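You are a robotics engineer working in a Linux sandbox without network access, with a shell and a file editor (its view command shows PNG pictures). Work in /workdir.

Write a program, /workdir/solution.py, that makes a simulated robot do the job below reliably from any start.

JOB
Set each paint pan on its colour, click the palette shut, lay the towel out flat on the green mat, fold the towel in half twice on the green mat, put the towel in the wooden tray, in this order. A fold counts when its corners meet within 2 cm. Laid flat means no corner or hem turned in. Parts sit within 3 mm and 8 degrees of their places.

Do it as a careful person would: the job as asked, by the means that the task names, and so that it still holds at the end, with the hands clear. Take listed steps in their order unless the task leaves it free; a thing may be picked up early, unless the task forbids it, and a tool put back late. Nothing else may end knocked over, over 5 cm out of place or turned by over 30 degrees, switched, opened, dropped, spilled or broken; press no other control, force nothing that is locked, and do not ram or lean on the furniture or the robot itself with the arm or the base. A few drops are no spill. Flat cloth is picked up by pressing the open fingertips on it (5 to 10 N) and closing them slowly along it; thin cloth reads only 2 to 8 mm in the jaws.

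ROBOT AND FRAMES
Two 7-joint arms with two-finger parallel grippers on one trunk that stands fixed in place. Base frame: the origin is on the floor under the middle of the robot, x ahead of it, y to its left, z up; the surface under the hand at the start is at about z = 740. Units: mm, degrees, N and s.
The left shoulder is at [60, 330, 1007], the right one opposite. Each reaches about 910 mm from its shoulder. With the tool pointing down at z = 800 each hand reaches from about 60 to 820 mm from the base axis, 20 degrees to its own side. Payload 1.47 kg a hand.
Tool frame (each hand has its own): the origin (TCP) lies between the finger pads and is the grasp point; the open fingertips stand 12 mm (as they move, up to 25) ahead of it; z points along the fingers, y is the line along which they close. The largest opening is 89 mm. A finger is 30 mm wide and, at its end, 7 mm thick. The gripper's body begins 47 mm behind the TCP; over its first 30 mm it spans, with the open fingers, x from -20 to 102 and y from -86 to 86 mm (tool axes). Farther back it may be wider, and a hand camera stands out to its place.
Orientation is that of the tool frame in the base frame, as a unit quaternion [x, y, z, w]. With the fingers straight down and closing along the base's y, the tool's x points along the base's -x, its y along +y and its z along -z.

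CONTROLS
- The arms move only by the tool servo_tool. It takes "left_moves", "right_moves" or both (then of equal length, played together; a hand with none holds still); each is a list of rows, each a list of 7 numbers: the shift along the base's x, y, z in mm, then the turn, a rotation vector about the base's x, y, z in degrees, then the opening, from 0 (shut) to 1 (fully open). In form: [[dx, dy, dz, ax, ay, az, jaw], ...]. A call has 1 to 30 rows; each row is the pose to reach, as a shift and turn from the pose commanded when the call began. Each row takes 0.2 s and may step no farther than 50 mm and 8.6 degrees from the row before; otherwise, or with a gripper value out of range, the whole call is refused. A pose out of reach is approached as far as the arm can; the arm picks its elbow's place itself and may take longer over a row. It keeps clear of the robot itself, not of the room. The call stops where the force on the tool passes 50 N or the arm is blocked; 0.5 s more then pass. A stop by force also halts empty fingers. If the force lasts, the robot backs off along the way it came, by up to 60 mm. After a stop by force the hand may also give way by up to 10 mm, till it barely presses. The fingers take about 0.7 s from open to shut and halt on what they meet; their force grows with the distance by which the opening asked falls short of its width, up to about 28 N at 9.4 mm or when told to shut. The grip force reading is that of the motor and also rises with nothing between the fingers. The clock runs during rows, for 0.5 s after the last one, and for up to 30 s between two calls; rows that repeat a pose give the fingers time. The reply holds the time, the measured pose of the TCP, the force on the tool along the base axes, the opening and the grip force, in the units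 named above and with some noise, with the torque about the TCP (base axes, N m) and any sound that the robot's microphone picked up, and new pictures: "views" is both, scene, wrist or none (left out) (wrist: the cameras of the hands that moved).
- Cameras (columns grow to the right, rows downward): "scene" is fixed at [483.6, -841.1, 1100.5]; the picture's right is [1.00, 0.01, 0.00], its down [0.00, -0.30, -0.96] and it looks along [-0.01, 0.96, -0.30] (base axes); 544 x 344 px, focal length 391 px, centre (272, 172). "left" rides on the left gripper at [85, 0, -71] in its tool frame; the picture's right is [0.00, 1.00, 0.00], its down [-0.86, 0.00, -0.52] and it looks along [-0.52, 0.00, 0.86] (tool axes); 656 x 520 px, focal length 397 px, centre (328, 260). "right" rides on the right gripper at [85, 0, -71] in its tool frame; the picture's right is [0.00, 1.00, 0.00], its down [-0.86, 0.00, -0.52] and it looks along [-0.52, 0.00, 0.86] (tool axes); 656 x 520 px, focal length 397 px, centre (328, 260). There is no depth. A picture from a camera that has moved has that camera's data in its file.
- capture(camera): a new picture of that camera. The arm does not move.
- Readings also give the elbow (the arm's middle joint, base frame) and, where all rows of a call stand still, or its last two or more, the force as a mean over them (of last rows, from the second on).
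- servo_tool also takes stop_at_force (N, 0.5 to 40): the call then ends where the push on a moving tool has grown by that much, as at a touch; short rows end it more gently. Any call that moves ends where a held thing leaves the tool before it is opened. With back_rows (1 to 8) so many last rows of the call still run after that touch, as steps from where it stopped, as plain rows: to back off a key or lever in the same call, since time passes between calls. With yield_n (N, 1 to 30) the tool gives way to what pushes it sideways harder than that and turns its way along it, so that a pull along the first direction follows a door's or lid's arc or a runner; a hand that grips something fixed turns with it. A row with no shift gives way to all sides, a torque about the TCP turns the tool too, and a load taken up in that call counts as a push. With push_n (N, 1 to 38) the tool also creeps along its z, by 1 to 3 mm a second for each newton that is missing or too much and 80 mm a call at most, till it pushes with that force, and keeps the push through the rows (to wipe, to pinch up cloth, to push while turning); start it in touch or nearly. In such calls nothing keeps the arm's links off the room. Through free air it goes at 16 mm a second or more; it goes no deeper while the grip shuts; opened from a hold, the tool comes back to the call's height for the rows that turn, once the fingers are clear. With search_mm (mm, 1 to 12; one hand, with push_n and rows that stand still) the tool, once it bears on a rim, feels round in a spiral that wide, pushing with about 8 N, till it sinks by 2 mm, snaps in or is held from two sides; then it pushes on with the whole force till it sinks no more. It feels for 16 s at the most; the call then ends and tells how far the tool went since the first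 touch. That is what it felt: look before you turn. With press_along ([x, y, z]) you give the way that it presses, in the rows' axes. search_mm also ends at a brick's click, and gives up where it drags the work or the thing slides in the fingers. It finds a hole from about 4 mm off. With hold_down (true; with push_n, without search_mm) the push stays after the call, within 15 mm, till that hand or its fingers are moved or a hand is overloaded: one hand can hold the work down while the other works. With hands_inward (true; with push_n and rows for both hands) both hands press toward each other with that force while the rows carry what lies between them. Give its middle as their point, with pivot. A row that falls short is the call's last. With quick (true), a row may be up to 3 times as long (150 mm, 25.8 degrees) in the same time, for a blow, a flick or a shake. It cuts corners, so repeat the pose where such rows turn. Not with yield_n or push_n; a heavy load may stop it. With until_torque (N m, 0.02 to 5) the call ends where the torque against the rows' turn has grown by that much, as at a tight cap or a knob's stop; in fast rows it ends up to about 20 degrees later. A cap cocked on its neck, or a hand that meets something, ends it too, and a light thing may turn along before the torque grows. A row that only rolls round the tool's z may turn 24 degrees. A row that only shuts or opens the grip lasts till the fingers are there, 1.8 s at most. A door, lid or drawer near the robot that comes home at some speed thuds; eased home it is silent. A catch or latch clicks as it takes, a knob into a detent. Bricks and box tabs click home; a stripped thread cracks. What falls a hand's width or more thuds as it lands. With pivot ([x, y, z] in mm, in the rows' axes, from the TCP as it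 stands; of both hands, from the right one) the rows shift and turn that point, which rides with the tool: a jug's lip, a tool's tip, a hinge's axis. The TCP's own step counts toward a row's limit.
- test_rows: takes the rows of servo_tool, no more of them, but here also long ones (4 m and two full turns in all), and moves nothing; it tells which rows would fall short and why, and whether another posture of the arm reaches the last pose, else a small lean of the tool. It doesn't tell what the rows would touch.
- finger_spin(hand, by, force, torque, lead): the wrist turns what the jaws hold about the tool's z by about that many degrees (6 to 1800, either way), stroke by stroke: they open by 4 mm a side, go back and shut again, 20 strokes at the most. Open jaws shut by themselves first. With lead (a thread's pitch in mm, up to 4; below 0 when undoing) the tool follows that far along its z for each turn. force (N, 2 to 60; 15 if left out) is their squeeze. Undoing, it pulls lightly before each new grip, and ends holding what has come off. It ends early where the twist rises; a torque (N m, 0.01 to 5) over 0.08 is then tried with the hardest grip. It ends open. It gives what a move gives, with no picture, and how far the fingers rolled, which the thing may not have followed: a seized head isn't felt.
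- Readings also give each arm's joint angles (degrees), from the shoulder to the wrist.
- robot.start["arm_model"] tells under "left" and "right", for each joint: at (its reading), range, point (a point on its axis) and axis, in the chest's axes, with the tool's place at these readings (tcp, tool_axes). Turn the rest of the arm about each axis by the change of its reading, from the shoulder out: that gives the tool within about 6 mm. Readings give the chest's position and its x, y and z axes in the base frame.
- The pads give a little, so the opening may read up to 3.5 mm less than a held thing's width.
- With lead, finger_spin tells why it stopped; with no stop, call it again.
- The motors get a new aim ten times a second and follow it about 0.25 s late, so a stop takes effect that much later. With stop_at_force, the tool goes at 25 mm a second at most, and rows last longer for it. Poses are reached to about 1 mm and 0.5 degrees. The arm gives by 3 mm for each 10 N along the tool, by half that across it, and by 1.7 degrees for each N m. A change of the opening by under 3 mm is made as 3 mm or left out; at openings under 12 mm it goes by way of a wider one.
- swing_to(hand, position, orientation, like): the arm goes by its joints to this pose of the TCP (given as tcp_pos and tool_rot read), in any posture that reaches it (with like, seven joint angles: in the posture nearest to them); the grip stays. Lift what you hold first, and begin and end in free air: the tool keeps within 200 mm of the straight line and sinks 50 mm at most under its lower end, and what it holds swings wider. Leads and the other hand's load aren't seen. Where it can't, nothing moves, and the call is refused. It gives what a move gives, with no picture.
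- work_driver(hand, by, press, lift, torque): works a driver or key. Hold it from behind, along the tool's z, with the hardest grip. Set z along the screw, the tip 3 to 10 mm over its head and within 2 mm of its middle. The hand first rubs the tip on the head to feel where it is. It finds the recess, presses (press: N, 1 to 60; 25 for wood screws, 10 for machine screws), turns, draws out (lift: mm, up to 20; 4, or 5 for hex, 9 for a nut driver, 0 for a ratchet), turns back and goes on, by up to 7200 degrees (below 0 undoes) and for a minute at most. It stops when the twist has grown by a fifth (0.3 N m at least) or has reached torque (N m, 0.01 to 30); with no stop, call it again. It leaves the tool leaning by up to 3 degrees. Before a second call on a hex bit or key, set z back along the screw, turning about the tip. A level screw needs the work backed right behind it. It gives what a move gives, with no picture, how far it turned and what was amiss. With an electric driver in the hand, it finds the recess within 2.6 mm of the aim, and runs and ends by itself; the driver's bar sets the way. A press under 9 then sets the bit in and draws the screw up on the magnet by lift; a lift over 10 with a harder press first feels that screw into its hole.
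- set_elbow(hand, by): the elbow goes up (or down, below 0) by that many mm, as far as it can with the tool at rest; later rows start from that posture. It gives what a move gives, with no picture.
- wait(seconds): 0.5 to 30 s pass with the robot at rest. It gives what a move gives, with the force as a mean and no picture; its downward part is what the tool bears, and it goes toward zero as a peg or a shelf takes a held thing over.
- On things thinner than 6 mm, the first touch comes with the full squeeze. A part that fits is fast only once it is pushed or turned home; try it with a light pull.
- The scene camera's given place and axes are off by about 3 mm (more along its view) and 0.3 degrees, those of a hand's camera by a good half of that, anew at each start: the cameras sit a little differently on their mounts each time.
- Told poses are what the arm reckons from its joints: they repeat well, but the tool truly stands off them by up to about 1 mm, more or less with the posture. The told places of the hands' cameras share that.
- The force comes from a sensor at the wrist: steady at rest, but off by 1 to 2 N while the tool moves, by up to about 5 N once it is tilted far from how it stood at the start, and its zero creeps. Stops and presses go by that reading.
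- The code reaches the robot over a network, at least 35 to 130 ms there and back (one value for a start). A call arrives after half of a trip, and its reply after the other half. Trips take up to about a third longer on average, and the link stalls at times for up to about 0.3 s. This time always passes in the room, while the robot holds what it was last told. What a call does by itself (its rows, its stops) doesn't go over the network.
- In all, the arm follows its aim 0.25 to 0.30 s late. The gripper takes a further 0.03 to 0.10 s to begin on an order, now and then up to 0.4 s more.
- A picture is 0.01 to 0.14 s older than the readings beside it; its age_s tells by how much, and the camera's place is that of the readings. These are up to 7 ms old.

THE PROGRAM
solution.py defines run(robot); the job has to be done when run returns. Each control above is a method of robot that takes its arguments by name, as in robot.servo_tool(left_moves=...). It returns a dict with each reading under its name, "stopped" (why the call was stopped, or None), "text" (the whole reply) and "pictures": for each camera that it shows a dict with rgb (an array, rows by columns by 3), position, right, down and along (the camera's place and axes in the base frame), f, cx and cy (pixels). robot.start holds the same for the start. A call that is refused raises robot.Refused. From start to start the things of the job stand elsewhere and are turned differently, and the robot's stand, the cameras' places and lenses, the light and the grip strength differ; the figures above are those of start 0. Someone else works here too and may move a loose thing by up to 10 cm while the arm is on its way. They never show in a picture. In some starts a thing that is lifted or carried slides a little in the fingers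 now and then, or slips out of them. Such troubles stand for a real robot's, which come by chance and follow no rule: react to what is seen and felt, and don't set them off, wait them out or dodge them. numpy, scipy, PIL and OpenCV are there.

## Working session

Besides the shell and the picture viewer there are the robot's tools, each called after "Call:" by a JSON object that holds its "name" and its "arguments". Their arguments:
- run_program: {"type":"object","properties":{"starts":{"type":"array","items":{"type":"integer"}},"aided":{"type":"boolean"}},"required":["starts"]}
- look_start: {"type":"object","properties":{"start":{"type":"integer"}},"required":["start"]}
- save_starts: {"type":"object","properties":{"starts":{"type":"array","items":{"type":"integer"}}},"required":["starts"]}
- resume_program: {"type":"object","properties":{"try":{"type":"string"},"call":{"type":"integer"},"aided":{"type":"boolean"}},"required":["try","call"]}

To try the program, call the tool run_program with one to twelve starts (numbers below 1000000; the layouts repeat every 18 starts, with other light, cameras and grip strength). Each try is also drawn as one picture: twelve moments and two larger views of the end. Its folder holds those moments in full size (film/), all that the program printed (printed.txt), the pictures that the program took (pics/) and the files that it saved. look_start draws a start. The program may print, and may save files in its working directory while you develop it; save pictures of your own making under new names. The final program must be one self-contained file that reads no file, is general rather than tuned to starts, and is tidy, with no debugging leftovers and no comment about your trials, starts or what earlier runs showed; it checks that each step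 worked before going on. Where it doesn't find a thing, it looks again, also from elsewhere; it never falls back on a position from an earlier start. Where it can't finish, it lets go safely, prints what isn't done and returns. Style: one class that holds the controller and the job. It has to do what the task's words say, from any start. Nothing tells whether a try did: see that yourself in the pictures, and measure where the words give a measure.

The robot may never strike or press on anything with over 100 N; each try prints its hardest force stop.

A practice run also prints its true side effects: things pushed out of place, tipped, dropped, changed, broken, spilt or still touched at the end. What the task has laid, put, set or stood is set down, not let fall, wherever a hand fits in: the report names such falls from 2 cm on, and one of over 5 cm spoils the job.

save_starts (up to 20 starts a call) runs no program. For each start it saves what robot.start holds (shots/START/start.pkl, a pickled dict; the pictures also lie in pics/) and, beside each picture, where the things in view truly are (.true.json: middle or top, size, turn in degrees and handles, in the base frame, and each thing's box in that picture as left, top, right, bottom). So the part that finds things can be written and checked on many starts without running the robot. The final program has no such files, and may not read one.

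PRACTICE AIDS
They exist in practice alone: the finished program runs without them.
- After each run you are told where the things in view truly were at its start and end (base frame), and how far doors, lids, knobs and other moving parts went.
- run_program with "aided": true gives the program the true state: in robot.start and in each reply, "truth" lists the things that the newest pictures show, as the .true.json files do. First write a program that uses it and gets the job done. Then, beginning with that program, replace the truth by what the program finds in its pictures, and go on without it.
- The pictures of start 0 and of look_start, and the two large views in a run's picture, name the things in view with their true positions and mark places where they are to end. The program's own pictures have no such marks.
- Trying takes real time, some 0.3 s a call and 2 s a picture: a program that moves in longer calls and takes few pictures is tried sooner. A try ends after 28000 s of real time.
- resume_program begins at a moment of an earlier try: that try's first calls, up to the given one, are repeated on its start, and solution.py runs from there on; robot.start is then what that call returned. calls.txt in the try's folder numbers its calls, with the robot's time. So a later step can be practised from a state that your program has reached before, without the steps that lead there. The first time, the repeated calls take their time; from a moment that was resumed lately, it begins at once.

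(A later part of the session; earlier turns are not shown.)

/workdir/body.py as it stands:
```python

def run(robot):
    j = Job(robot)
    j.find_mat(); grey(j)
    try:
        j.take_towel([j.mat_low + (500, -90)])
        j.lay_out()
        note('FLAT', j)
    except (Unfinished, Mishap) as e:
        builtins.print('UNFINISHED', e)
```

```bash
cd /workdir && cat mk.sh && wc -l p*.py dev.py exp.py body.py && cat p0_head.py p1_ctl.py
```

```text
#!/bin/bash
cd /workdir; cat p0_head.py p1_ctl.py $(ls p2_*.py 2>/dev/null) p3_towel.py $(ls p4_*.py 2>/dev/null) dev.py exp.py body.py > solution.py; python3 -m py_compile solution.py; date
  218 p0_head.py
  163 p1_ctl.py
  413 p2_paints.py
  443 p3_towel.py
  169 p4_fold.py
   70 dev.py
    0 exp.py
   10 body.py
 1486 total
"""Fill and shut a paint palette, then spread, fold and put away a towel."""
import cv2
import numpy as np
from scipy import interpolate, ndimage, optimize
from scipy.spatial.transform import Rotation as Rot

HANDS = ('left', 'right')
OTHER = {'left': 'right', 'right': 'left'}
SIDE = {'left': 1.0, 'right': -1.0}
SHOULDER = {'left': np.array([60.0, 330.0, 1007.0]), 'right': np.array([60.0, -330.0, 1007.0])}
FULL = 88.8                                      # largest opening of the jaws
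EYE = np.array([85.0, 0.0, -71.0])               # hand camera in the tool frame
GAZE = np.array([-0.515, 0.0, 0.857])            # and the way it looks
WELLS, PITCH = 7, 23.0                           # the palette's row of wells
WELL, FRAME, FRAME_TOP = (21.0, 32.0), (167.0, 41.0), 11.0
PAN_LENGTH, PAN_TOP, PAN_SEAT = 30.0, 15.0, 5.0   # a pan, and the height of a well's floor
SLAB = (16.4, 27.2)                              # the paint in it
LID, LID_TOP = (176.0, 50.0), 19.5
TRAY, TRAY_TOP = (250.0, 195.0), 25.0
TOWEL = (400.0, 300.0)
SLANT = 45.0                                     # the way the doubled towel is laid, so that both hands reach its end


class Unfinished(Exception):
    """A step of the job could not be done."""


class Mishap(Exception):
    """A try at a step went wrong; the step can be begun again."""


def vec(*values):
    return np.array(values, float)


def unit(v):
    v = np.asarray(v, float)
    return v / max(np.linalg.norm(v), 1e-9)


def dist(a, b):
    return float(np.linalg.norm(np.asarray(a, float) - b))


def heading(v):
    return float(np.degrees(np.arctan2(v[1], v[0])))


def way(deg):
    return vec(np.cos(np.radians(deg)), np.sin(np.radians(deg)))


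def wrap(deg, period=360.0):
    return (deg + period / 2) % period - period / 2


def disc(radius):
    return cv2.getStructuringElement(cv2.MORPH_ELLIPSE, (2 * radius + 1, 2 * radius + 1))


def opened(mask, radius):
    return cv2.morphologyEx(mask.astype(np.uint8), cv2.MORPH_OPEN, disc(radius)) > 0


def closed(mask, radius):
    return cv2.morphologyEx(mask.astype(np.uint8), cv2.MORPH_CLOSE, disc(radius)) > 0


def grown(mask, radius):
    return cv2.dilate(mask.astype(np.uint8), disc(radius)) > 0


def largest(mask):
    labels, count = ndimage.label(mask)
    if count == 0:
        return mask
    return labels == 1 + np.argmax(np.bincount(labels.ravel())[1:])


def axes(pose):
    """Tool axes of a pose [x, y, z, yaw of the camera's side, lean along x, lean along y, opening]."""
    lean = Rot.from_rotvec([pose[5], -pose[4], 0], degrees=True)
    return (lean * Rot.from_euler('z', pose[3], degrees=True)).as_matrix() @ np.diag([1.0, -1.0, -1.0])


def swing(a, b):
    """The turn in degrees from one pose to another, if it went at its fastest rate all the way."""
    frames = Rot.from_matrix([axes(pose) for pose in np.linspace(a, b, 9)])
    return 8 * np.degrees((frames[1:] * frames[:-1].inv()).magnitude().max())


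def ahead(opening):
    """How far the fingertips stand ahead of the TCP; they swing on a link as they close."""
    return np.sqrt(55.0 ** 2 - (opening / 2 - 8.9) ** 2) - 30.0


def aimed(tips, z, x, jaw, near):
    """The pose with the fingertips at tips and these tool axes, and with its yaw nearest to near."""
    lean = unit(z[:2]) * np.degrees(np.arccos(np.clip(-z[2], -1, 1)))
    side = Rot.from_rotvec([lean[1], -lean[0], 0], degrees=True).inv().apply(x)
    return vec(*(tips - z * ahead(jaw)), near + wrap(heading(side) - near), *lean, jaw)


def sideways(point, azimuth, pitch, jaw, back=0.0):
    """The pose that points at a place from the side, with the camera underneath."""
    z, _, up = Rot.from_euler('ZY', [azimuth, pitch], degrees=True).as_matrix().T
    return aimed(point + (ahead(jaw) - back) * z, z, -up, jaw, azimuth - 180 * np.sign(azimuth))


def hem_axes(tilt, roll):
    """The ways into the doubled towel and along its short hem, when that end is tilted up and rolled."""
    return Rot.from_euler('ZYX', [SLANT, tilt, -roll], degrees=True).as_matrix().T[:2]


def project(pic, points):
    d = np.asarray(points, float) - pic['position']
    depth = np.maximum(d @ pic['along'], 1.0)
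    return np.stack([pic['cx'] + pic['f'] * (d @ pic['right']) / depth,
                     pic['cy'] + pic['f'] * (d @ pic['down']) / depth], -1)


def ray_to(pic, pixels):
    px = np.asarray(pixels, float)
    return (pic['along'] + (px[..., :1] - pic['cx']) / pic['f'] * pic['right']
            + (px[..., 1:] - pic['cy']) / pic['f'] * pic['down'])


def on_plane(pic, pixels, z):
    ray = ray_to(pic, pixels)
    return (pic['position'] + ray * (z - pic['position'][2]) / np.minimum(ray[..., 2:], -1e-6))[..., :2]


def crossing(a, u, b, v):
    """The point where the rays from a along u and from b along v come nearest, and by how much they miss."""
    s, t = np.linalg.lstsq(np.stack([u, -v], 1), b - a, rcond=None)[0]
    return (a + s * u + b + t * v) / 2, dist(a + s * u, b + t * v)


def plan_view(pic, low, high, z, cell=1.0):
    """The picture as it falls on the level plane z: colours, where it is valid, and each cell's place."""
    x, y = np.meshgrid(np.arange(low[0], high[0], cell), np.arange(low[1], high[1], cell), indexing='ij')
    px = project(pic, np.dstack([x, y, np.full_like(x, z)])).astype(np.float32) - 0.5
    rgb = cv2.remap(pic['rgb'].astype(np.float32), px, None, cv2.INTER_LINEAR)
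    seen = cv2.remap(pic['clear'].astype(np.uint8), px, None, cv2.INTER_NEAREST) > 0
    return rgb, seen, np.dstack([x, y])


def chroma(rgb):
    """Log ratios of green to red and of green to blue, which shade leaves alone."""
    log = np.log(np.asarray(rgb, np.float32) + 6.0)
    return np.stack([log[..., 1] - log[..., 0], log[..., 1] - log[..., 2]], -1)


def placed(place, points):
    """Points given in the frame of a thing that stands at place = (x, y, yaw)."""
    points = np.asarray(points, float)
    return place[:2] + points[..., :1] * way(place[2]) + points[..., 1:] * way(place[2] + 90)


def border(size, middle=(0.0, 0.0), gap=1.0):
    """Points along a rectangle's sides, each with its outward normal."""
    rows = []
    for k in (0, 1):
        half = size[1 - k] / 2 - 1.5
        for run in np.linspace(-half, half, int(2 * half / gap) + 1):
            for sign in (-1, 1):
                rows.append([*np.roll([sign * size[k] / 2, run], k) + middle, *np.roll([sign, 0], k)])
    return np.array(rows, float)


def fit_edges(pic, inside, edges, guess, z, slack=(4.0, 6.0), depth=0.7, wall=0.0):
    """The place near guess where a thing's top edges lie best on the picture, and how well they do (0 to 1).

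    inside is a picture that falls by about 1 across an edge. Where a side is in view, its edge counts less;
    for a thing of one colour, wall is the height of that side, and its lower edge is taken.
    """
    inside = np.where(pic['clear'], inside, np.nan).astype(np.float32)
    outward = placed(vec(0, 0, guess[2]), edges[:, 2:])
    facing = ((pic['position'][:2] - placed(guess, edges[:, :2])) * outward).sum(1)
    weight = np.where(facing > 0.1 * (pic['position'][2] - z), 1.0 if wall else 0.35, 1.0)
    level = (z - wall * (facing > 0))[:, None]
    probes = np.stack([edges[:, :2] - depth * edges[:, 2:], edges[:, :2] + depth * edges[:, 2:]])
    best, shift, turn = np.array(guess, float), *slack
    for count in (int(shift / depth) + 1, 2, 2, 2):
        grid = np.stack(np.meshgrid(*[np.linspace(-shift, shift, 2 * count + 1)] * 2), -1).reshape(-1, 2)
        found = []
        for yaw in best[2] + np.unique(np.linspace(-turn, turn, 7 if count > 2 else 5)):
            xy = placed(vec(*best[:2], yaw), probes)[:, None] + grid[:, None]
            px = project(pic, np.concatenate([xy, level + 0 * xy[..., :1]], -1)).astype(np.float32) - 0.5
            inner, outer = (cv2.remap(inside, p, None, cv2.INTER_LINEAR, borderValue=np.nan) for p in px)
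            counts = np.isfinite(inner - outer) * weight
            score = (np.tanh(np.nan_to_num(inner - outer)) * counts).sum(1) / (counts.sum(1) + 12)
            found.append((score.max(), *(best[:2] + grid[score.argmax()]), yaw))
        score, *best = max(found)
        best, shift, turn = np.array(best), shift / count, turn / 2.5
    return best, score


def colour_at(pic, place, size, z):
    """The median colour of a level rectangle."""
    grid = np.stack(np.meshgrid(*(np.linspace(-s / 2, s / 2, 9) for s in size)), -1)
    px = project(pic, np.dstack([placed(place, grid), np.full((9, 9), z)])).astype(np.float32) - 0.5
    return np.median(cv2.remap(pic['rgb'], px, None, cv2.INTER_LINEAR).reshape(-1, 3), axis=0)


def boxes(mask, xy, size, slack):
    """The places of those patches of a plan view's mask that are rectangles of about this size."""
    labels, _ = ndimage.label(mask)
    cell = dist(xy[0, 0], xy[0, 1])
    found = []
    for k in np.nonzero(np.bincount(labels.ravel())[1:] * cell ** 2 > 0.5 * (size[0] - slack) * (size[1] - slack))[0]:
        points = xy[labels == k + 1].astype(np.float32)
        middle, sides, yaw = cv2.minAreaRect(points)
        if (sides[0] > sides[1]) != (size[0] > size[1]):
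            sides, yaw = sides[::-1], yaw + 90
        if max(abs(np.subtract(sides, size))) < slack and len(points) * cell ** 2 > 0.7 * sides[0] * sides[1]:
            found.append(vec(*middle, yaw))
    return found
class Job:
    def __init__(self, robot):
        self.robot = robot
        self.state = robot.start
        self.cmd = {hand: self.measured(hand) for hand in HANDS}
        for pose in self.cmd.values():
            pose[6] *= pose[6] > 12
        self.table = 740.0
        self.mat = self.palette = None
        self.facing, self.twist, self.heard = {}, {}, ''
        self.sunk = {hand: 0.0 for hand in HANDS}
        self.filled, self.taken, self.gripped, self.bias = 0, None, PAN_LENGTH, vec(0, 0)

    # ------------------------------------------------------------------ moving

    def measured(self, hand):
        x, _, z = Rot.from_quat(self.state[hand + '_tool_rot']).as_matrix().T
        place, jaw = np.array(self.state[hand + '_tcp_pos'], float), self.opening(hand)
        guess = heading(place - SHOULDER[hand]) + SIDE[hand] * self.state[hand + '_joint angles'][6]
        return aimed(place + z * ahead(jaw), z, x, jaw, guess)

    def opening(self, hand):
        return float(self.state[hand + '_opening'])

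    def force(self, hand):
        return np.array(self.state.get(hand + '_mean force', self.state[hand + '_wrist_force']), float)

    def tips(self, hand):
        pose = self.cmd[hand]
        return pose[:3] + axes(pose)[:, 2] * ahead(pose[6])

    @staticmethod
    def reaches(hand, pose):
        along = axes(pose)[:, 2]
        wrist = pose[:3] - 247 * along - SHOULDER[hand]
        return np.linalg.norm(wrist - 76 * unit(wrist - along * (wrist @ along))) < 634

    @staticmethod
    def easy_yaw(hand, xy, yaw):
        """Of the two turns that close along the same line, the one farther from the wrist's stops."""
        out = heading(np.asarray(xy[:2]) - SHOULDER[hand][:2])
        return out + wrap(yaw - out, 180)

    def pose(self, hand, xy, z, yaw=None, jaw=None, lean=(0, 0), give=None):
        """The pose with the fingertips at xy, z. Where reach is short, the tool leans along give."""
        yaw = self.cmd[hand][3] if yaw is None else yaw
        jaw = self.cmd[hand][6] if jaw is None else jaw
        out = unit(np.asarray(xy[:2]) - SHOULDER[hand][:2])
        give = out if give is None else unit(give) * np.sign(out @ give)
        pose = vec(0, 0, 0, yaw, *lean, jaw)
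        for _ in range(80):
            pose[:3] = vec(xy[0], xy[1], z) - axes(pose)[:, 2] * ahead(jaw)
            if self.reaches(hand, pose):
                break
            pose[4:6] += give
        return pose

    def viewpoint(self, hand, eye, target, yaw=0.0, jaw=FULL, above=10.0):
        """The pose whose camera, near eye, has target some degrees above the picture's middle."""
        gaze = Rot.from_euler('y', above, degrees=True).apply(GAZE)
        eye, pose = np.array(eye, float), vec(0, 0, 0, yaw, 0, 0, jaw)
        for _ in range(60):
            for _ in range(8):
                pose[4:6] += np.degrees(unit(target - eye) - axes(pose) @ gaze)[:2]
            pose[:3] = eye - axes(pose) @ EYE
            if self.reaches(hand, pose):
                break
            eye += 8 * unit(SHOULDER[hand] - eye)
        return pose

    def call(self, name, **args):
        self.state = getattr(self.robot, name)(**args)
        self.heard += ' '.join(line for line in self.state['text'].split('\n') if line.startswith('heard'))
        return self.state

    def move(self, ways, step=48.0, views=None, **options):
        """Take each hand through its list of poses; tells whether all of them got to the end."""
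        ways = {hand: np.atleast_2d(np.array(poses, float)) for hand, poses in ways.items()}
        count = max(len(poses) for poses in ways.values())
        last = {hand: self.cmd[hand] for hand in ways}
        path = {hand: [] for hand in ways}
        for k, length in enumerate(np.broadcast_to(step, count)):
            goal = {hand: poses[min(k, len(poses) - 1)] for hand, poses in ways.items()}
            rows = max(max(dist(goal[h][:3], last[h][:3]) / length, swing(last[h], goal[h]) / 8.2) for h in ways)
            rows = max(1, int(np.ceil(rows - 1e-6)))
            for hand in ways:
                path[hand] += list(np.linspace(last[hand], goal[hand], rows + 1)[1:])
            last = goal
        while True:
            size = min(30, *(len(poses) for poses in path.values()))
            while any(dist(p[3:6], self.cmd[h][3:6]) > 170 for h in path for p in path[h][:size]):
                size -= 1
            part = {hand: poses[:size] for hand, poses in path.items()}
            path = {hand: poses[size:] for hand, poses in path.items()}
            final = not any(len(poses) for poses in path.values())
            if not self.play(part, **options, **({'views': views} if views and final else {})):
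                return False
            if final:
                return True

    def play(self, part, **options):
        rows = {}
        for hand, poses in part.items():
            back = axes(self.cmd[hand]).T
            rows[hand + '_moves'] = [
                [float(v) for v in (*(p[:3] - self.cmd[hand][:3]),
                                    *Rot.from_matrix(axes(p) @ back).as_rotvec(degrees=True),
                                    np.clip(p[6] / FULL, 0, 1))] for p in poses]
        reply = self.call('servo_tool', **rows, **options)
        whole = not reply['stopped'] and 'out of reach' not in reply['text']
        for hand, poses in part.items():
            self.cmd[hand] = poses[-1].copy()
            if not whole or 'push_n' in options:
                self.cmd[hand][:6] = self.measured(hand)[:6]
        return whole

    def untwist(self, hand):
        """With the hand high in free air, bring the elbow back into the arm's plane."""
        joints = self.state[hand + '_joint angles']
        if abs(joints[2]) > 40:
            out = heading(self.cmd[hand][:2] - SHOULDER[hand][:2])
            try:
                self.call('swing_to', hand=hand, position=self.state[hand + '_tcp_pos'],
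                          orientation=self.state[hand + '_tool_rot'], like=[out, 0, 0, 110, 0, 70, joints[6]])
            except self.robot.Refused:
                return
            self.cmd[hand][:6] = self.measured(hand)[:6]

    def shifted(self, hand, dx=0.0, dy=0.0, dz=0.0, jaw=None):
        pose = self.cmd[hand] + vec(dx, dy, dz, 0, 0, 0, 0)
        pose[6] = pose[6] if jaw is None else jaw
        return pose

    def pause(self, hands, rows=2, views=None):
        self.move({hand: [self.cmd[hand]] * rows for hand in hands}, views=views)

    # ------------------------------------------------------------------ seeing

    def picture(self, hand):
        """The hand camera's picture from where the hand is now, with its own fingers masked."""
        pictures = self.state.get('pictures') or {}
        pic = dict(pictures[hand] if hand in pictures else self.robot.capture(camera=hand)['pictures'][hand])
        for key in ('position', 'right', 'down', 'along'):
            pic[key] = np.array(pic[key], float)
        pic['position'] += self.sunk[hand] * pic['along']
        pic['clear'] = self.finger_mask(pic, self.opening(hand))
        return pic

    @staticmethod
    def finger_mask(pic, opening):
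        lens = dict(pic, position=EYE, right=vec(0, 1, 0), down=np.cross(GAZE, [0, 1, 0]), along=GAZE)
        clear = np.ones(pic['rgb'].shape[:2], np.uint8)
        half, end = opening / 2, ahead(opening)
        for sign in (-1, 1):
            for solid in ([(16, half - 1, end + 1), (16, half + 8, end + 1), (16, half - 1, end - 50), (16, half + 8, end - 50)],
                          [(16, half, end - 19), (16, half + 12, end - 19), (16, half, end - 50), (16, half + 13, end - 50)],
                          [(15, half + 2, end - 42), (15, half + 18, end - 44), (15, 14, -66), (15, 42, -66)]):
                points = [(s * x, sign * y, z) for x, y, z in solid for s in (-1, 1)]
                cv2.fillConvexPoly(clear, cv2.convexHull(project(lens, points).astype(np.int32)), 0)
        clear[[0, -1]] = 0
        clear[:, [0, -1]] = 0
        return clear > 0
```

```bash
cd /workdir && cat p3_towel.py
```

```text
    # ------------------------------------------------------------------ the mat and the towel on it

    @staticmethod
    def green(rgb):
        """Where a plan view shows the mat, grid lines included."""
        tint = chroma(cv2.blur(rgb, (3, 3)))
        sure = (tint[..., 0] > 0.25) & (tint[..., 0] < 0.65) & (tint[..., 1] > 0.0) & (tint[..., 1] < 0.3)
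        u, v = np.median(tint[sure], axis=0) if sure.sum() > 300 else (0.42, 0.12)
        mat = (tint[..., 0] > 0.55 * u) & (tint[..., 1] > v - 0.17)
        return ~opened(~mat, 2)

    def find_mat(self):
        for eye in ((450, 280, 1270), (450, 180, 1270), (450, 400, 1270)):
            self.move({'left': self.viewpoint('left', eye, vec(eye[0] + 30, eye[1], self.table), above=0)},
                      views='wrist')
            rgb, seen, xy = plan_view(self.picture('left'), (100, -400), (950, 900), self.table + 2, 2.0)
            mat = largest(opened(self.green(rgb) & seen, 8))
            if mat.sum() < 100:
                continue
            box = cv2.minAreaRect(xy[mat].astype(np.float32))
            if min(box[1]) > 560 and max(box[1]) < 650:
                self.mat = cv2.boxPoints(box).astype(float)
                self.mat_low, self.mat_high = self.mat.min(0), self.mat.max(0)
                self.cloth_z = self.table + 2.0
                self.line = max(self.mat_low[1] + 75, 20)
                self.move({'left': self.parked('left')})
                return
        raise Unfinished('the green mat was not found')

    def on_mat(self, xy, margin):
        inside = np.ones(xy.shape[:-1], bool)
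        middle = self.mat.mean(0)
        for a, b in zip(self.mat, np.roll(self.mat, 1, 0)):
            inside &= (xy - a) @ unit(middle - (a + b) / 2) > margin
        return inside

    def cloth_view(self, hand, low=None, high=None, lift=2.0):
        """Cloth seen on the mat from a hand: its mask, the mask of bare mat, and each cell's place."""
        low, high = (self.mat_low, self.mat_high) if low is None else (low, high)
        rgb, seen, xy = plan_view(self.picture(hand), low, high, self.cloth_z + lift)
        seen &= self.on_mat(xy, 5)
        green = self.green(rgb)
        cloth = largest(closed(opened(seen & ~green, 3), 2))
        cloth = ndimage.binary_fill_holes(cloth)
        self.show(rgb, cloth, seen)
        return cloth, seen & ~cloth, xy

    @staticmethod
    def corner_at(cloth, xy, point):
        """The way into the cloth at a point of its outline, and the angle that the outline makes there."""
        near = cloth & (np.linalg.norm(xy - point, axis=-1) < 45)
        return unit(xy[near].mean(0) - point), 360.0 * near.sum() / (np.pi * 45 ** 2)

    def points_of(self, cloth, bare, xy):
        """The pointed places of the cloth's outline that have bare mat round them, sharpest first."""
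        known = (cloth | bare).astype(np.float32)
        window = disc(40).astype(np.float32)
        angle = 360 * cv2.filter2D(cloth.astype(np.float32), -1, window, borderType=cv2.BORDER_CONSTANT) / window.sum()
        clear = cv2.erode(known, disc(6), borderValue=0) > 0
        rim = cloth & grown(bare, 1) & clear & (angle < 135)
        found = []
        for k in np.argsort(angle[rim]):
            point = xy[rim][k]
            if all(dist(point, other[0]) > 60 for other in found):
                found.append((point, *self.corner_at(cloth, xy, point)))
        return found

    @staticmethod
    def outline(cloth, xy):
        """The four-sided figure that fits the cloth's edge, and how far the edge strays from it."""
        if cloth.sum() < 5000:
            return None, np.inf
        contour = max(cv2.findContours(cloth.astype(np.uint8), cv2.RETR_EXTERNAL, cv2.CHAIN_APPROX_NONE)[0], key=len)
        edge = xy[contour[:, 0, 1], contour[:, 0, 0]]
        quad = cv2.boxPoints(cv2.minAreaRect(edge.astype(np.float32))).astype(float)
        for band in (25, 10, 5):
            lines = []
            for a, b in zip(quad, np.roll(quad, -1, 0)):
                along = unit(b - a)
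                run, off = (edge - a) @ along, (edge - a) @ (along[1], -along[0])
                near = edge[(abs(off) < band) & (run > 15) & (run < dist(a, b) - 15)]
                if len(near) < 40:
                    return quad, np.inf
                lines.append(cv2.fitLine(near.astype(np.float32), cv2.DIST_L1, 0, 0.01, 0.01).ravel())
            quad = np.array([p[2:] + p[:2] * np.linalg.solve(np.stack([p[:2], -q[:2]], 1), q[2:] - p[2:])[0]
                             for p, q in zip(np.roll(lines, 1, 0), lines)], float)
        stray = max(abs(cv2.pointPolygonTest(quad.astype(np.float32), tuple(map(float, p)), True)) for p in edge[::3])
        stray = max(stray, *(np.linalg.norm(edge - corner, axis=1).min() for corner in quad))
        middle = quad.mean(0)
        return np.array(sorted(quad, key=lambda p: heading(p - middle))), stray

    def parked(self, hand):
        xy = (420, self.line + 480) if hand == 'left' else (420, self.mat_low[1] - 200)
        return self.pose(hand, xy, self.table + 300, 0, max(self.cmd[hand][6], 30))

    def survey(self, middle):
        """The cloth on the mat as the left hand sees it from above, with the right hand out of the way."""
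        eye = vec(middle[0] - 60, middle[1], self.cloth_z + 470)
        self.move({'left': self.viewpoint('left', eye, vec(*middle, self.cloth_z)), 'right': self.parked('right')},
                  views='wrist')
        view = self.cloth_view('left')
        for hand in HANDS:
            self.untwist(hand)
        return view

    def towel_view(self, spot):
        """The towel, on the mat or off it, as the right hand sees it from above: its mask and each cell's place."""
        rgb, seen, xy = self.whole_view(self.look_down(spot, 430), self.table + 12, 2.0)
        tint = chroma(cv2.blur(rgb, (3, 3))) - self.grey
        beige = (tint[..., 1] > 0.06) & (tint[..., 1] < 0.4) & (abs(tint[..., 0] + 0.05) < 0.1)
        near = self.on_mat(xy, -80) | self.on_mat(xy + (0, 250), -80) & (xy[..., 0] > self.mat_low[0])
        cloth = seen & near & np.where(self.on_mat(xy, 12), ~self.green(rgb), beige)
        cloth = largest(opened(closed(opened(cloth, 2), 8), 14))
        self.show(rgb, cloth, seen)
        return cloth, xy

    def tips_in_view(self, hand):
        """Where hanging cloth ends in the upside-down picture of a hand: rays to each tip and to the edges above it."""
        pic = self.picture(hand)
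        rows, columns = np.indices(pic['clear'].shape)
        ground = on_plane(pic, np.dstack([columns, rows]) + 0.5, self.cloth_z)
        seen = ~grown(~pic['clear'], 4) & self.on_mat(ground, 8)
        cloth = seen & ~self.green(pic['rgb'].astype(np.float32))
        ends = np.where(cloth, rows, len(rows)).min(0)
        found = []
        for u in np.argsort(ends)[:np.count_nonzero(ends < len(rows) - 30)]:
            v = ends[u]
            if v > ends[max(u - 20, 0):u + 21].min() or v < 12 or any(abs(u - tip[0]) < 20 for tip, _, _ in found):
                continue
            labels = ndimage.label(cloth[v:v + 30])[0]
            tip, edges = (np.nonzero(row == labels[0, u])[0] for row in labels[[0, -1]])
            if len(edges) > 3 and seen[v - 6, u - 6:u + 7].all():
                found.append([(tip.mean() + 0.5, v), (edges[0], v + 29.5), (edges[-1] + 1, v + 29.5)])
        self.show_tips(pic, cloth, seen, found)
        return pic['position'], [[ray_to(pic, pixel) for pixel in pixels] for pixels in found]

    def long_hem_side(self, hand):
        """Of a towel doubled along its diagonal: the end where the top half's long hem begins, told by the plaid."""
        rgb, seen, xy = plan_view(self.picture(hand), self.mat_low, self.mat_high, self.cloth_z + 6)
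        inner = ~grown(self.green(rgb) | ~seen | ~self.on_mat(xy, 5), 6)
        blue = ndimage.gaussian_filter(chroma(rgb)[..., 1], 2.5)
        slopes = (ndimage.sobel(blue, 0) + 1j * ndimage.sobel(blue, 1))[inner]
        score = (slopes ** 4 / (abs(slopes) ** 2 + 1e-9)).sum() / (abs(slopes) ** 2).sum()
        print('top side', hand, score, np.degrees(np.angle(score)) / 4)
        return -score.imag

    # ------------------------------------------------------------------ handling cloth

    def flush(self, hand, point, z, yaw, jaw):
        """The pose that has both fingertips on the level z."""
        pose = self.pose(hand, point, z, yaw, jaw, give=way(yaw))
        pose[2] += 15 * abs(axes(pose)[2, 0])
        return pose

    def has_cloth(self, hand):
        return self.cmd[hand][6] == 0 and self.opening(hand) > 0.7

    def pinch(self, grips, span, z, press=8.0):
        """Press the open fingertips on the cloth, close them slowly along it and lift; tells whether all hold it."""
        level = {hand: z for hand in grips}

        def pose(hand, jaw, height=0.0, rub=0.0):
            point, yaw = grips[hand]
            return self.flush(hand, point + rub * way(yaw), level[hand] + height, yaw, jaw)

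        self.move({hand: [pose(hand, span, 50), pose(hand, span, 14), pose(hand, span, 5)] + [pose(hand, span)] * 3
                   for hand in grips}, step=[48] + [30] * 5)
        for hand in grips:
            level[hand] -= np.clip(0.5 * (press - self.force(hand)[2]), -6, 6)
        jaws = (*np.linspace(span, 13, int(span / 9)), 0, 0, 0)
        self.move({hand: [pose(hand, jaw, rub=0.6 * (-1) ** k) for k, jaw in enumerate(jaws)] for hand in grips})
        self.move({hand: self.shifted(hand, dz=30) for hand in grips})
        print('PINCH', span, [(hand, self.opening(hand)) for hand in grips])
        return all(self.has_cloth(hand) for hand in grips)

    def slide(self, strokes, press=4.0):
        """Press the fingertips on the cloth and draw it along, from the first point of a stroke to the second."""
        level = {hand: self.cloth_z for hand in strokes}
        yaws = {hand: self.easy_yaw(hand, a, heading(b - a)) for hand, (a, b) in strokes.items()}
        leans = {hand: max((self.pose(hand, p, self.cloth_z, yaws[hand], 13)[4:6] for p in stroke), key=np.linalg.norm)
                 for hand, stroke in strokes.items()}

        def pose(hand, end, height=0.0):
            pose = self.pose(hand, strokes[hand][end], level[hand] + height, yaws[hand], 13, leans[hand])
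            pose[2] += abs(axes(pose)[2, :2]) @ (15, 13)
            return pose

        self.move({hand: [pose(hand, 0, 60), pose(hand, 0, 14), pose(hand, 0, 5)] + [pose(hand, 0)] * 3
                   for hand in strokes}, step=[48] + [30] * 5)
        for hand in strokes:
            level[hand] -= np.clip(0.3 * (press - self.force(hand)[2]), -6, 4)
        self.move({hand: [pose(hand, 0), pose(hand, 1), pose(hand, 1), pose(hand, 1, 45)] for hand in strokes},
                  step=[16, 16, 16, 30])

    def carry(self, ways, **options):
        """Move with cloth in the shut jaws, and make sure that it is still there."""
        self.move(ways, **options)
        if any(self.cmd[hand][6] == 0 and not self.has_cloth(hand) for hand in ways):
            raise Mishap('the towel slipped out')

    def let_go(self, hands, jaw=44.0):
        """Open the jaws slowly and just over the mat, so that a pleat is drawn out, and rise."""
        def pose(hand, jaw, height, rub):
            yaw = self.cmd[hand][3]
            pose = self.pose(hand, self.tips(hand)[:2] + rub * way(yaw), self.tips(hand)[2] + height, yaw, jaw,
                             self.cmd[hand][4:6])
            return pose

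        self.move({hand: [pose(hand, opening, 0, 0.6 * (-1) ** k) for k, opening in enumerate((*np.arange(14, jaw, 9), *[jaw] * 3))]
                   + [pose(hand, jaw, 7, 0), pose(hand, jaw, 70, 0)] for hand in hands}, step=36)

    def set_down(self):
        """After a mishap: lower whatever cloth the hands still hold onto the mat, let go and draw back."""
        held = [hand for hand in HANDS if self.has_cloth(hand)]
        for hand in set(HANDS) - set(held):
            self.move({hand: [self.shifted(hand, dz=50, jaw=44), self.parked(hand)]})
        if held:
            spots = {'right': vec(400, self.line + 40), 'left': vec(400, self.line + 190)}
            high = max(self.table + 150, *(self.tips(hand)[2] for hand in held))
            self.move({hand: [self.pose(hand, spots[hand] + (130, 0), high),
                              self.pose(hand, spots[hand], self.cloth_z + 20)] for hand in held})
            self.let_go(held)
            self.move({hand: self.parked(hand) for hand in held})

    def take_towel(self, spots):
        """Look for the towel from above these places and take it up with the right hand, wherever it lies.

        A fold at the side of a heap is only nipped, which creases it least; failing that, the cloth is pinched up.
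        """
        for spot in spots:
            for attempt in range(3):
                cloth, xy = self.towel_view(spot)
                depth = 2.0 * ndimage.distance_transform_edt(cloth)
                if depth.max() < 40:
                    break
                if attempt:
                    point = min(xy[depth > min(50, depth.max() - 4)], key=lambda p: dist(p, SHOULDER['right'][:2]))
                else:
                    point = max(xy[(depth > 9) & (abs(xy[..., 0] - xy[cloth][:, 0].mean() + 10) < 5)], key=lambda p: p[1])
                yaw = heading(point - SHOULDER['right'][:2])
                print('heap', point, depth.max(), yaw)
                self.move({'right': self.flush('right', point, self.table + 100, yaw, 60)})
                if attempt:
                    self.pinch({'right': (point, yaw)}, 60, self.table + 5)
                else:
                    self.move({'right': [self.flush('right', point, self.table + height, yaw, jaw)
                                         for jaw, height in ((60, 7), (45, 7), (30, 7), (15, 7), (0, 7), (0, 7), (0, 60))]}, step=30)
                if self.has_cloth('right'):
                    self.twist['right'] = 0.0
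                    inward = unit(self.hang_at('right') + (100, 0) - point)
                    self.carry({'right': [self.pose('right', point + 40 * inward, self.table + 170),
                                          self.hanging('right', point + 150 * inward, 400)]})
                    return
                self.move({'right': self.shifted('right', dz=40, jaw=44)})
        raise Unfinished('the towel could not be found and picked up')

    def take_corner(self, hand, point, inward):
        """Look at a corner from close by and pinch a pleat across it, well clear of its tip."""
        out = heading(point - SHOULDER[hand][:2])
        yaw = out + wrap(heading(inward) + 90 * SIDE[hand] - out)
        yaw = yaw if abs(yaw - out) < 135 else self.easy_yaw(hand, point, yaw)
        for span in (46, 54, 60):
            self.move({hand: self.flush(hand, point + 30 * inward, self.cloth_z + 90, yaw, span)}, views='wrist')
            found = [p for p in self.points_of(*self.cloth_view(hand, point - 130, point + 130)) if dist(p[0], point) < 70]
            print('corner', hand, point.round(), inward.round(2), found)
            if not found:
                raise Mishap('the corner is not where it was seen')
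            point, inward, _ = min(found, key=lambda p: dist(p[0], point))
            yaw += wrap(heading(inward) + 90 - yaw, 180)
            self.facing[hand] = wrap(yaw - heading(inward))
            if self.pinch({hand: (point + (span - 2) * inward, yaw)}, span, self.cloth_z, 8 + 2 * (span > 46)):
                return
        raise Mishap('the corner cannot be pinched up')

    def hang_at(self, hand):
        return vec(self.mat_low[0] + 300, max(self.mat_low[1] + 215 - 15 * SIDE[hand], 130))

    def hanging(self, hand, xy, height):
        """The pose in which the towel hangs from a hand that points outward."""
        out = heading(xy - SHOULDER[hand][:2])
        return self.pose(hand, xy + 19 * way(out), self.cloth_z + height, out + self.twist[hand], lean=50 * way(out))

    def lowest_tip(self, hand, height):
        """Lower the hanging towel until the other hand sees its lowest tip from two places.

        Returns the tip, the way in which the cloth runs there, and the height of the hand that holds it.
        """
        free, spot, gaze = OTHER[hand], self.hang_at(hand), 50 * SIDE[hand]
        views = [sideways(vec(*(spot - 150 * way(gaze) + aside * way(gaze + 90)), self.cloth_z + 200), gaze, 63, FULL)
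                 for aside in (-40, 40)]
        for _ in range(8):
            self.carry({hand: [self.hanging(hand, spot, height)] * 3, free: views[0]}, views='wrist')
            eye, tips = self.tips_in_view(free)
            if not tips:
                height -= 65
                continue
            self.move({free: views[1]}, views='wrist')
            views.reverse()
            second_eye, second_tips = self.tips_in_view(free)
            found = [[crossing(eye, u, second_eye, v) for u, v in zip(a, b)] for a in tips for b in second_tips]
            print('stereo', [[(p.round().tolist(), round(m, 1)) for p, m in f] for f in found])
            found = [[point for point, _ in f] for f in found if f[0][1] < 6 and dist(f[0][0][:2], spot) < 160]
            if not found:
                height -= 25
                continue
            tip, a, b = min(found, key=lambda f: f[0][2])
            if tip[2] > self.cloth_z + 12:
                return tip, heading(b - a) if dist(a[:2], b[:2]) > 18 else gaze, height
            height += 55
        raise Mishap('the lowest corner of the towel is not to be seen')

    def take_lowest(self, hand, height):
        """The other hand takes the lowest corner by its faces; returns how far that hung from this one."""
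        free = OTHER[hand]
        for turn in range(3):
            tip, run, height = self.lowest_tip(hand, height)
            off = wrap(run - 70 * SIDE[hand], 180)
            note(f'TIP {tip.round()} L {dist(tip, self.cmd[hand][:3]):.0f} off {off:.0f}', self)
            if abs(off) < 55 or turn == 2:
                break
            self.twist[hand] -= off - 180 * np.sign(off) * (abs(self.twist[hand] - off) > 120)
        length = dist(tip, self.cmd[hand][:3])
        point, azimuth = vec(*tip[:2], self.cloth_z + 139), 70 * SIDE[hand] + np.clip(off, -20, 20)
        self.carry({hand: self.shifted(hand, dz=point[2] - 14 - tip[2]),
                    free: [sideways(point, azimuth, pitch, 80, back) for pitch, back in ((30, 130), (5, 90), (5, 0))]},
                   step=[48, 48, 30])
        self.carry({free: sideways(point, azimuth, 5, 0)})
        print('BITE', free, self.opening(free))
        self.facing[free], self.twist[free] = 180.0, 50 * SIDE[free]
        return length

    def pass_on(self, hand):
        """Raise the corner that the other hand has taken, and let go."""
        free = OTHER[hand]
        spot, aside = self.hang_at(free), vec(0, 110 * SIDE[free])
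        self.carry({free: self.hanging(free, spot + aside, 400), hand: self.hanging(hand, spot - aside, 270)})
        self.move({hand: [self.shifted(hand, jaw=60), self.shifted(hand, dy=-aside[1], dz=60, jaw=60)]})

    def abreast(self, right, span, height, inward):
        """Poses of both hands side by side, each turned so that the cloth leaves it the given way."""
        poses = {}
        for hand in HANDS:
            point = right + (0, span * (hand == 'left'))
            out = heading(point - SHOULDER[hand][:2])
            turn = wrap(inward * -SIDE[hand] + self.facing[hand] - out - 30 * SIDE[hand]) + 30 * SIDE[hand]
            poses[hand] = self.pose(hand, point, self.cloth_z + height, out + np.clip(turn, -165, 165))
        return poses

    def stretch(self, right, spans, height, inward):
        """Raise both hands and part them until the cloth between them is taut; returns their distance."""
        for span in spans:
            self.carry({hand: [pose] * 3 for hand, pose in self.abreast(right, span, height, inward).items()})
            pull = (self.force('right') - self.force('left'))[1] / 2
            print('stretch', span, pull)
            if pull > 0.6:
                return span - min(3 * pull, 8)
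        return span

    def lay(self, right, span, inward, path, **options):
        """Lay down the sheet that hangs between the hands; path tells their x, height and how far they close in."""
        poses = [self.abreast(right + (x, close), span - 2 * close, height, inward) for x, height, close in path]
        self.carry({hand: [pose[hand] for pose in poses] for hand in HANDS}, **options)

    # ------------------------------------------------------------------ spreading the towel

    def take_diagonal(self):
        """From any hold of the right hand, take the lowest corner in turn until two opposite ones are held."""
        hand, height = 'right', 480.0
        for turn in range(5):
            if self.take_lowest(hand, height) > 440 and turn:
                return
            self.pass_on(hand)
            hand, height = OTHER[hand], 530.0
        raise Mishap('no two opposite corners were found')

    def take_long_hem(self):
        """Lay the towel down as a triangle, and let the hand that is nearer to the top half's corner take that."""
        right = vec(self.mat_low[0] + 425, self.line - 45)
        self.carry(self.abreast(right + (-200, 40), 340, 330, 90))
        span = self.stretch(right - (330, 0), (440, 452, 464), 280, 90)
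        self.lay(right, span, 90, [(-280, 185, 0), (-160, 150, 0), (-40, 40, 0), (0, 4, 0)], step=36)
        poses = {hand: self.cmd[hand].copy() for hand in HANDS}
        self.lay(right, span, 0, [(0, 4, 0)], views='wrist')
        hand = 'right' if sum(map(self.long_hem_side, HANDS)) > 0 else 'left'
        self.move(poses)
        self.let_go([hand], 30)
        held = self.tips(OTHER[hand])[:2]
        middle = held + (-140, 260 * SIDE[hand])
        self.move({hand: self.viewpoint(hand, vec(*middle, self.cloth_z + 400), vec(*middle, self.cloth_z))}, views='wrist')
        self.long_hem_side(hand)
        points = [p for p in self.points_of(*self.cloth_view(hand))
                  if p[0][0] < held[0] - 110 and 320 < dist(p[0], held) < 420]
        print(points)
        if not points:
            raise Mishap('the corner at the end of the long hem is hidden')
        point, inward, _ = max(points, key=lambda p: dist(p[0], held))
        if dist(point, held) < 378 or point[0] > held[0] - 215:
            along = way(SIDE[hand] * 130)
            self.slide({hand: (point + 22 * inward, held + 372 * along)}, 3)
            point, inward = held + 388 * along, way(-SIDE[hand] * 5)
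        self.take_corner(hand, point, inward)
        self.carry(self.abreast(vec(held[0] - 60, self.line + 20), 300, 170, 45))

    def lay_by_hem(self, trailing):
        """Let the sheet hang by the long hem in the hands and lay it down trailing along x (1) or against it (-1)."""
        right, inward = vec(self.mat_low[0] + 290 - 150 * trailing, self.line), 90 - 45 * trailing
        span = self.stretch(right + (320 * trailing, 0), range(290, 370, 12), 320, inward)
        note(f'HEM {span}', self)
        path = [(330, 300, 0), (215, 215, 0), (55, 70, 0), (-25, 45, 0), (-25, 30, 0), (0, 1.5, 6)]
        self.lay(right, span, inward, np.multiply(path, (trailing, 1, 1)), step=[48, 36, 36, 30, 20, 14])
        self.let_go(HANDS, 48)

    def free_hem(self, trailing, x):
        """Look at the towel: its corners, how far it is from flat, and the trailing corners with their ways in."""
        cloth, _, xy = self.survey((self.mat_low[0] + x, self.line + 160))
        quad, stray = self.outline(cloth, xy)
        print('quad', None if quad is None else quad.round().tolist(), stray)
        if quad is None:
            raise Mishap('the towel does not lie open')
        sides = np.linalg.norm(quad - np.roll(quad, 1, 0), axis=1)
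        stray = max(stray, *abs(sides - np.tile(TOWEL, 2) + 6))
        note(f'sides {sides.round()} {stray:.0f}', self)
        ends = quad[[1, 2]] if trailing > 0 else quad[[0, 3]]
        along = heading(ends[1] - ends[0])
        if abs(dist(*ends) - TOWEL[0]) > 60:
            raise Mishap('the towel does not lie open')
        return quad, stray, {'right': (ends[0], way(along + 45 * trailing)), 'left': (ends[1], way(along + 135 * trailing))}

    def lay_out(self):
        """Lay the towel down by a long hem and draw it flat by the other one."""
        self.take_diagonal()
        self.take_long_hem()
        trailing = 1
        self.lay_by_hem(trailing)
        corners = self.free_hem(trailing, 245)[2]
        starts = {hand: point + 31 * inward for hand, (point, inward) in corners.items()}
        middle, half = (starts['left'] + starts['right']) / 2, dist(*starts.values()) / 2 + 2
        middle += np.clip((self.mat_low[0] + 470, self.line + 160) - middle, (-140, -25), (140, 25))
        self.slide({hand: (starts[hand], middle + (0, half * SIDE[hand])) for hand in HANDS})
        quad, stray, corners = self.free_hem(trailing, 325)
        if stray < 14:
            return quad
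        raise Mishap('the towel does not come to lie flat')
```

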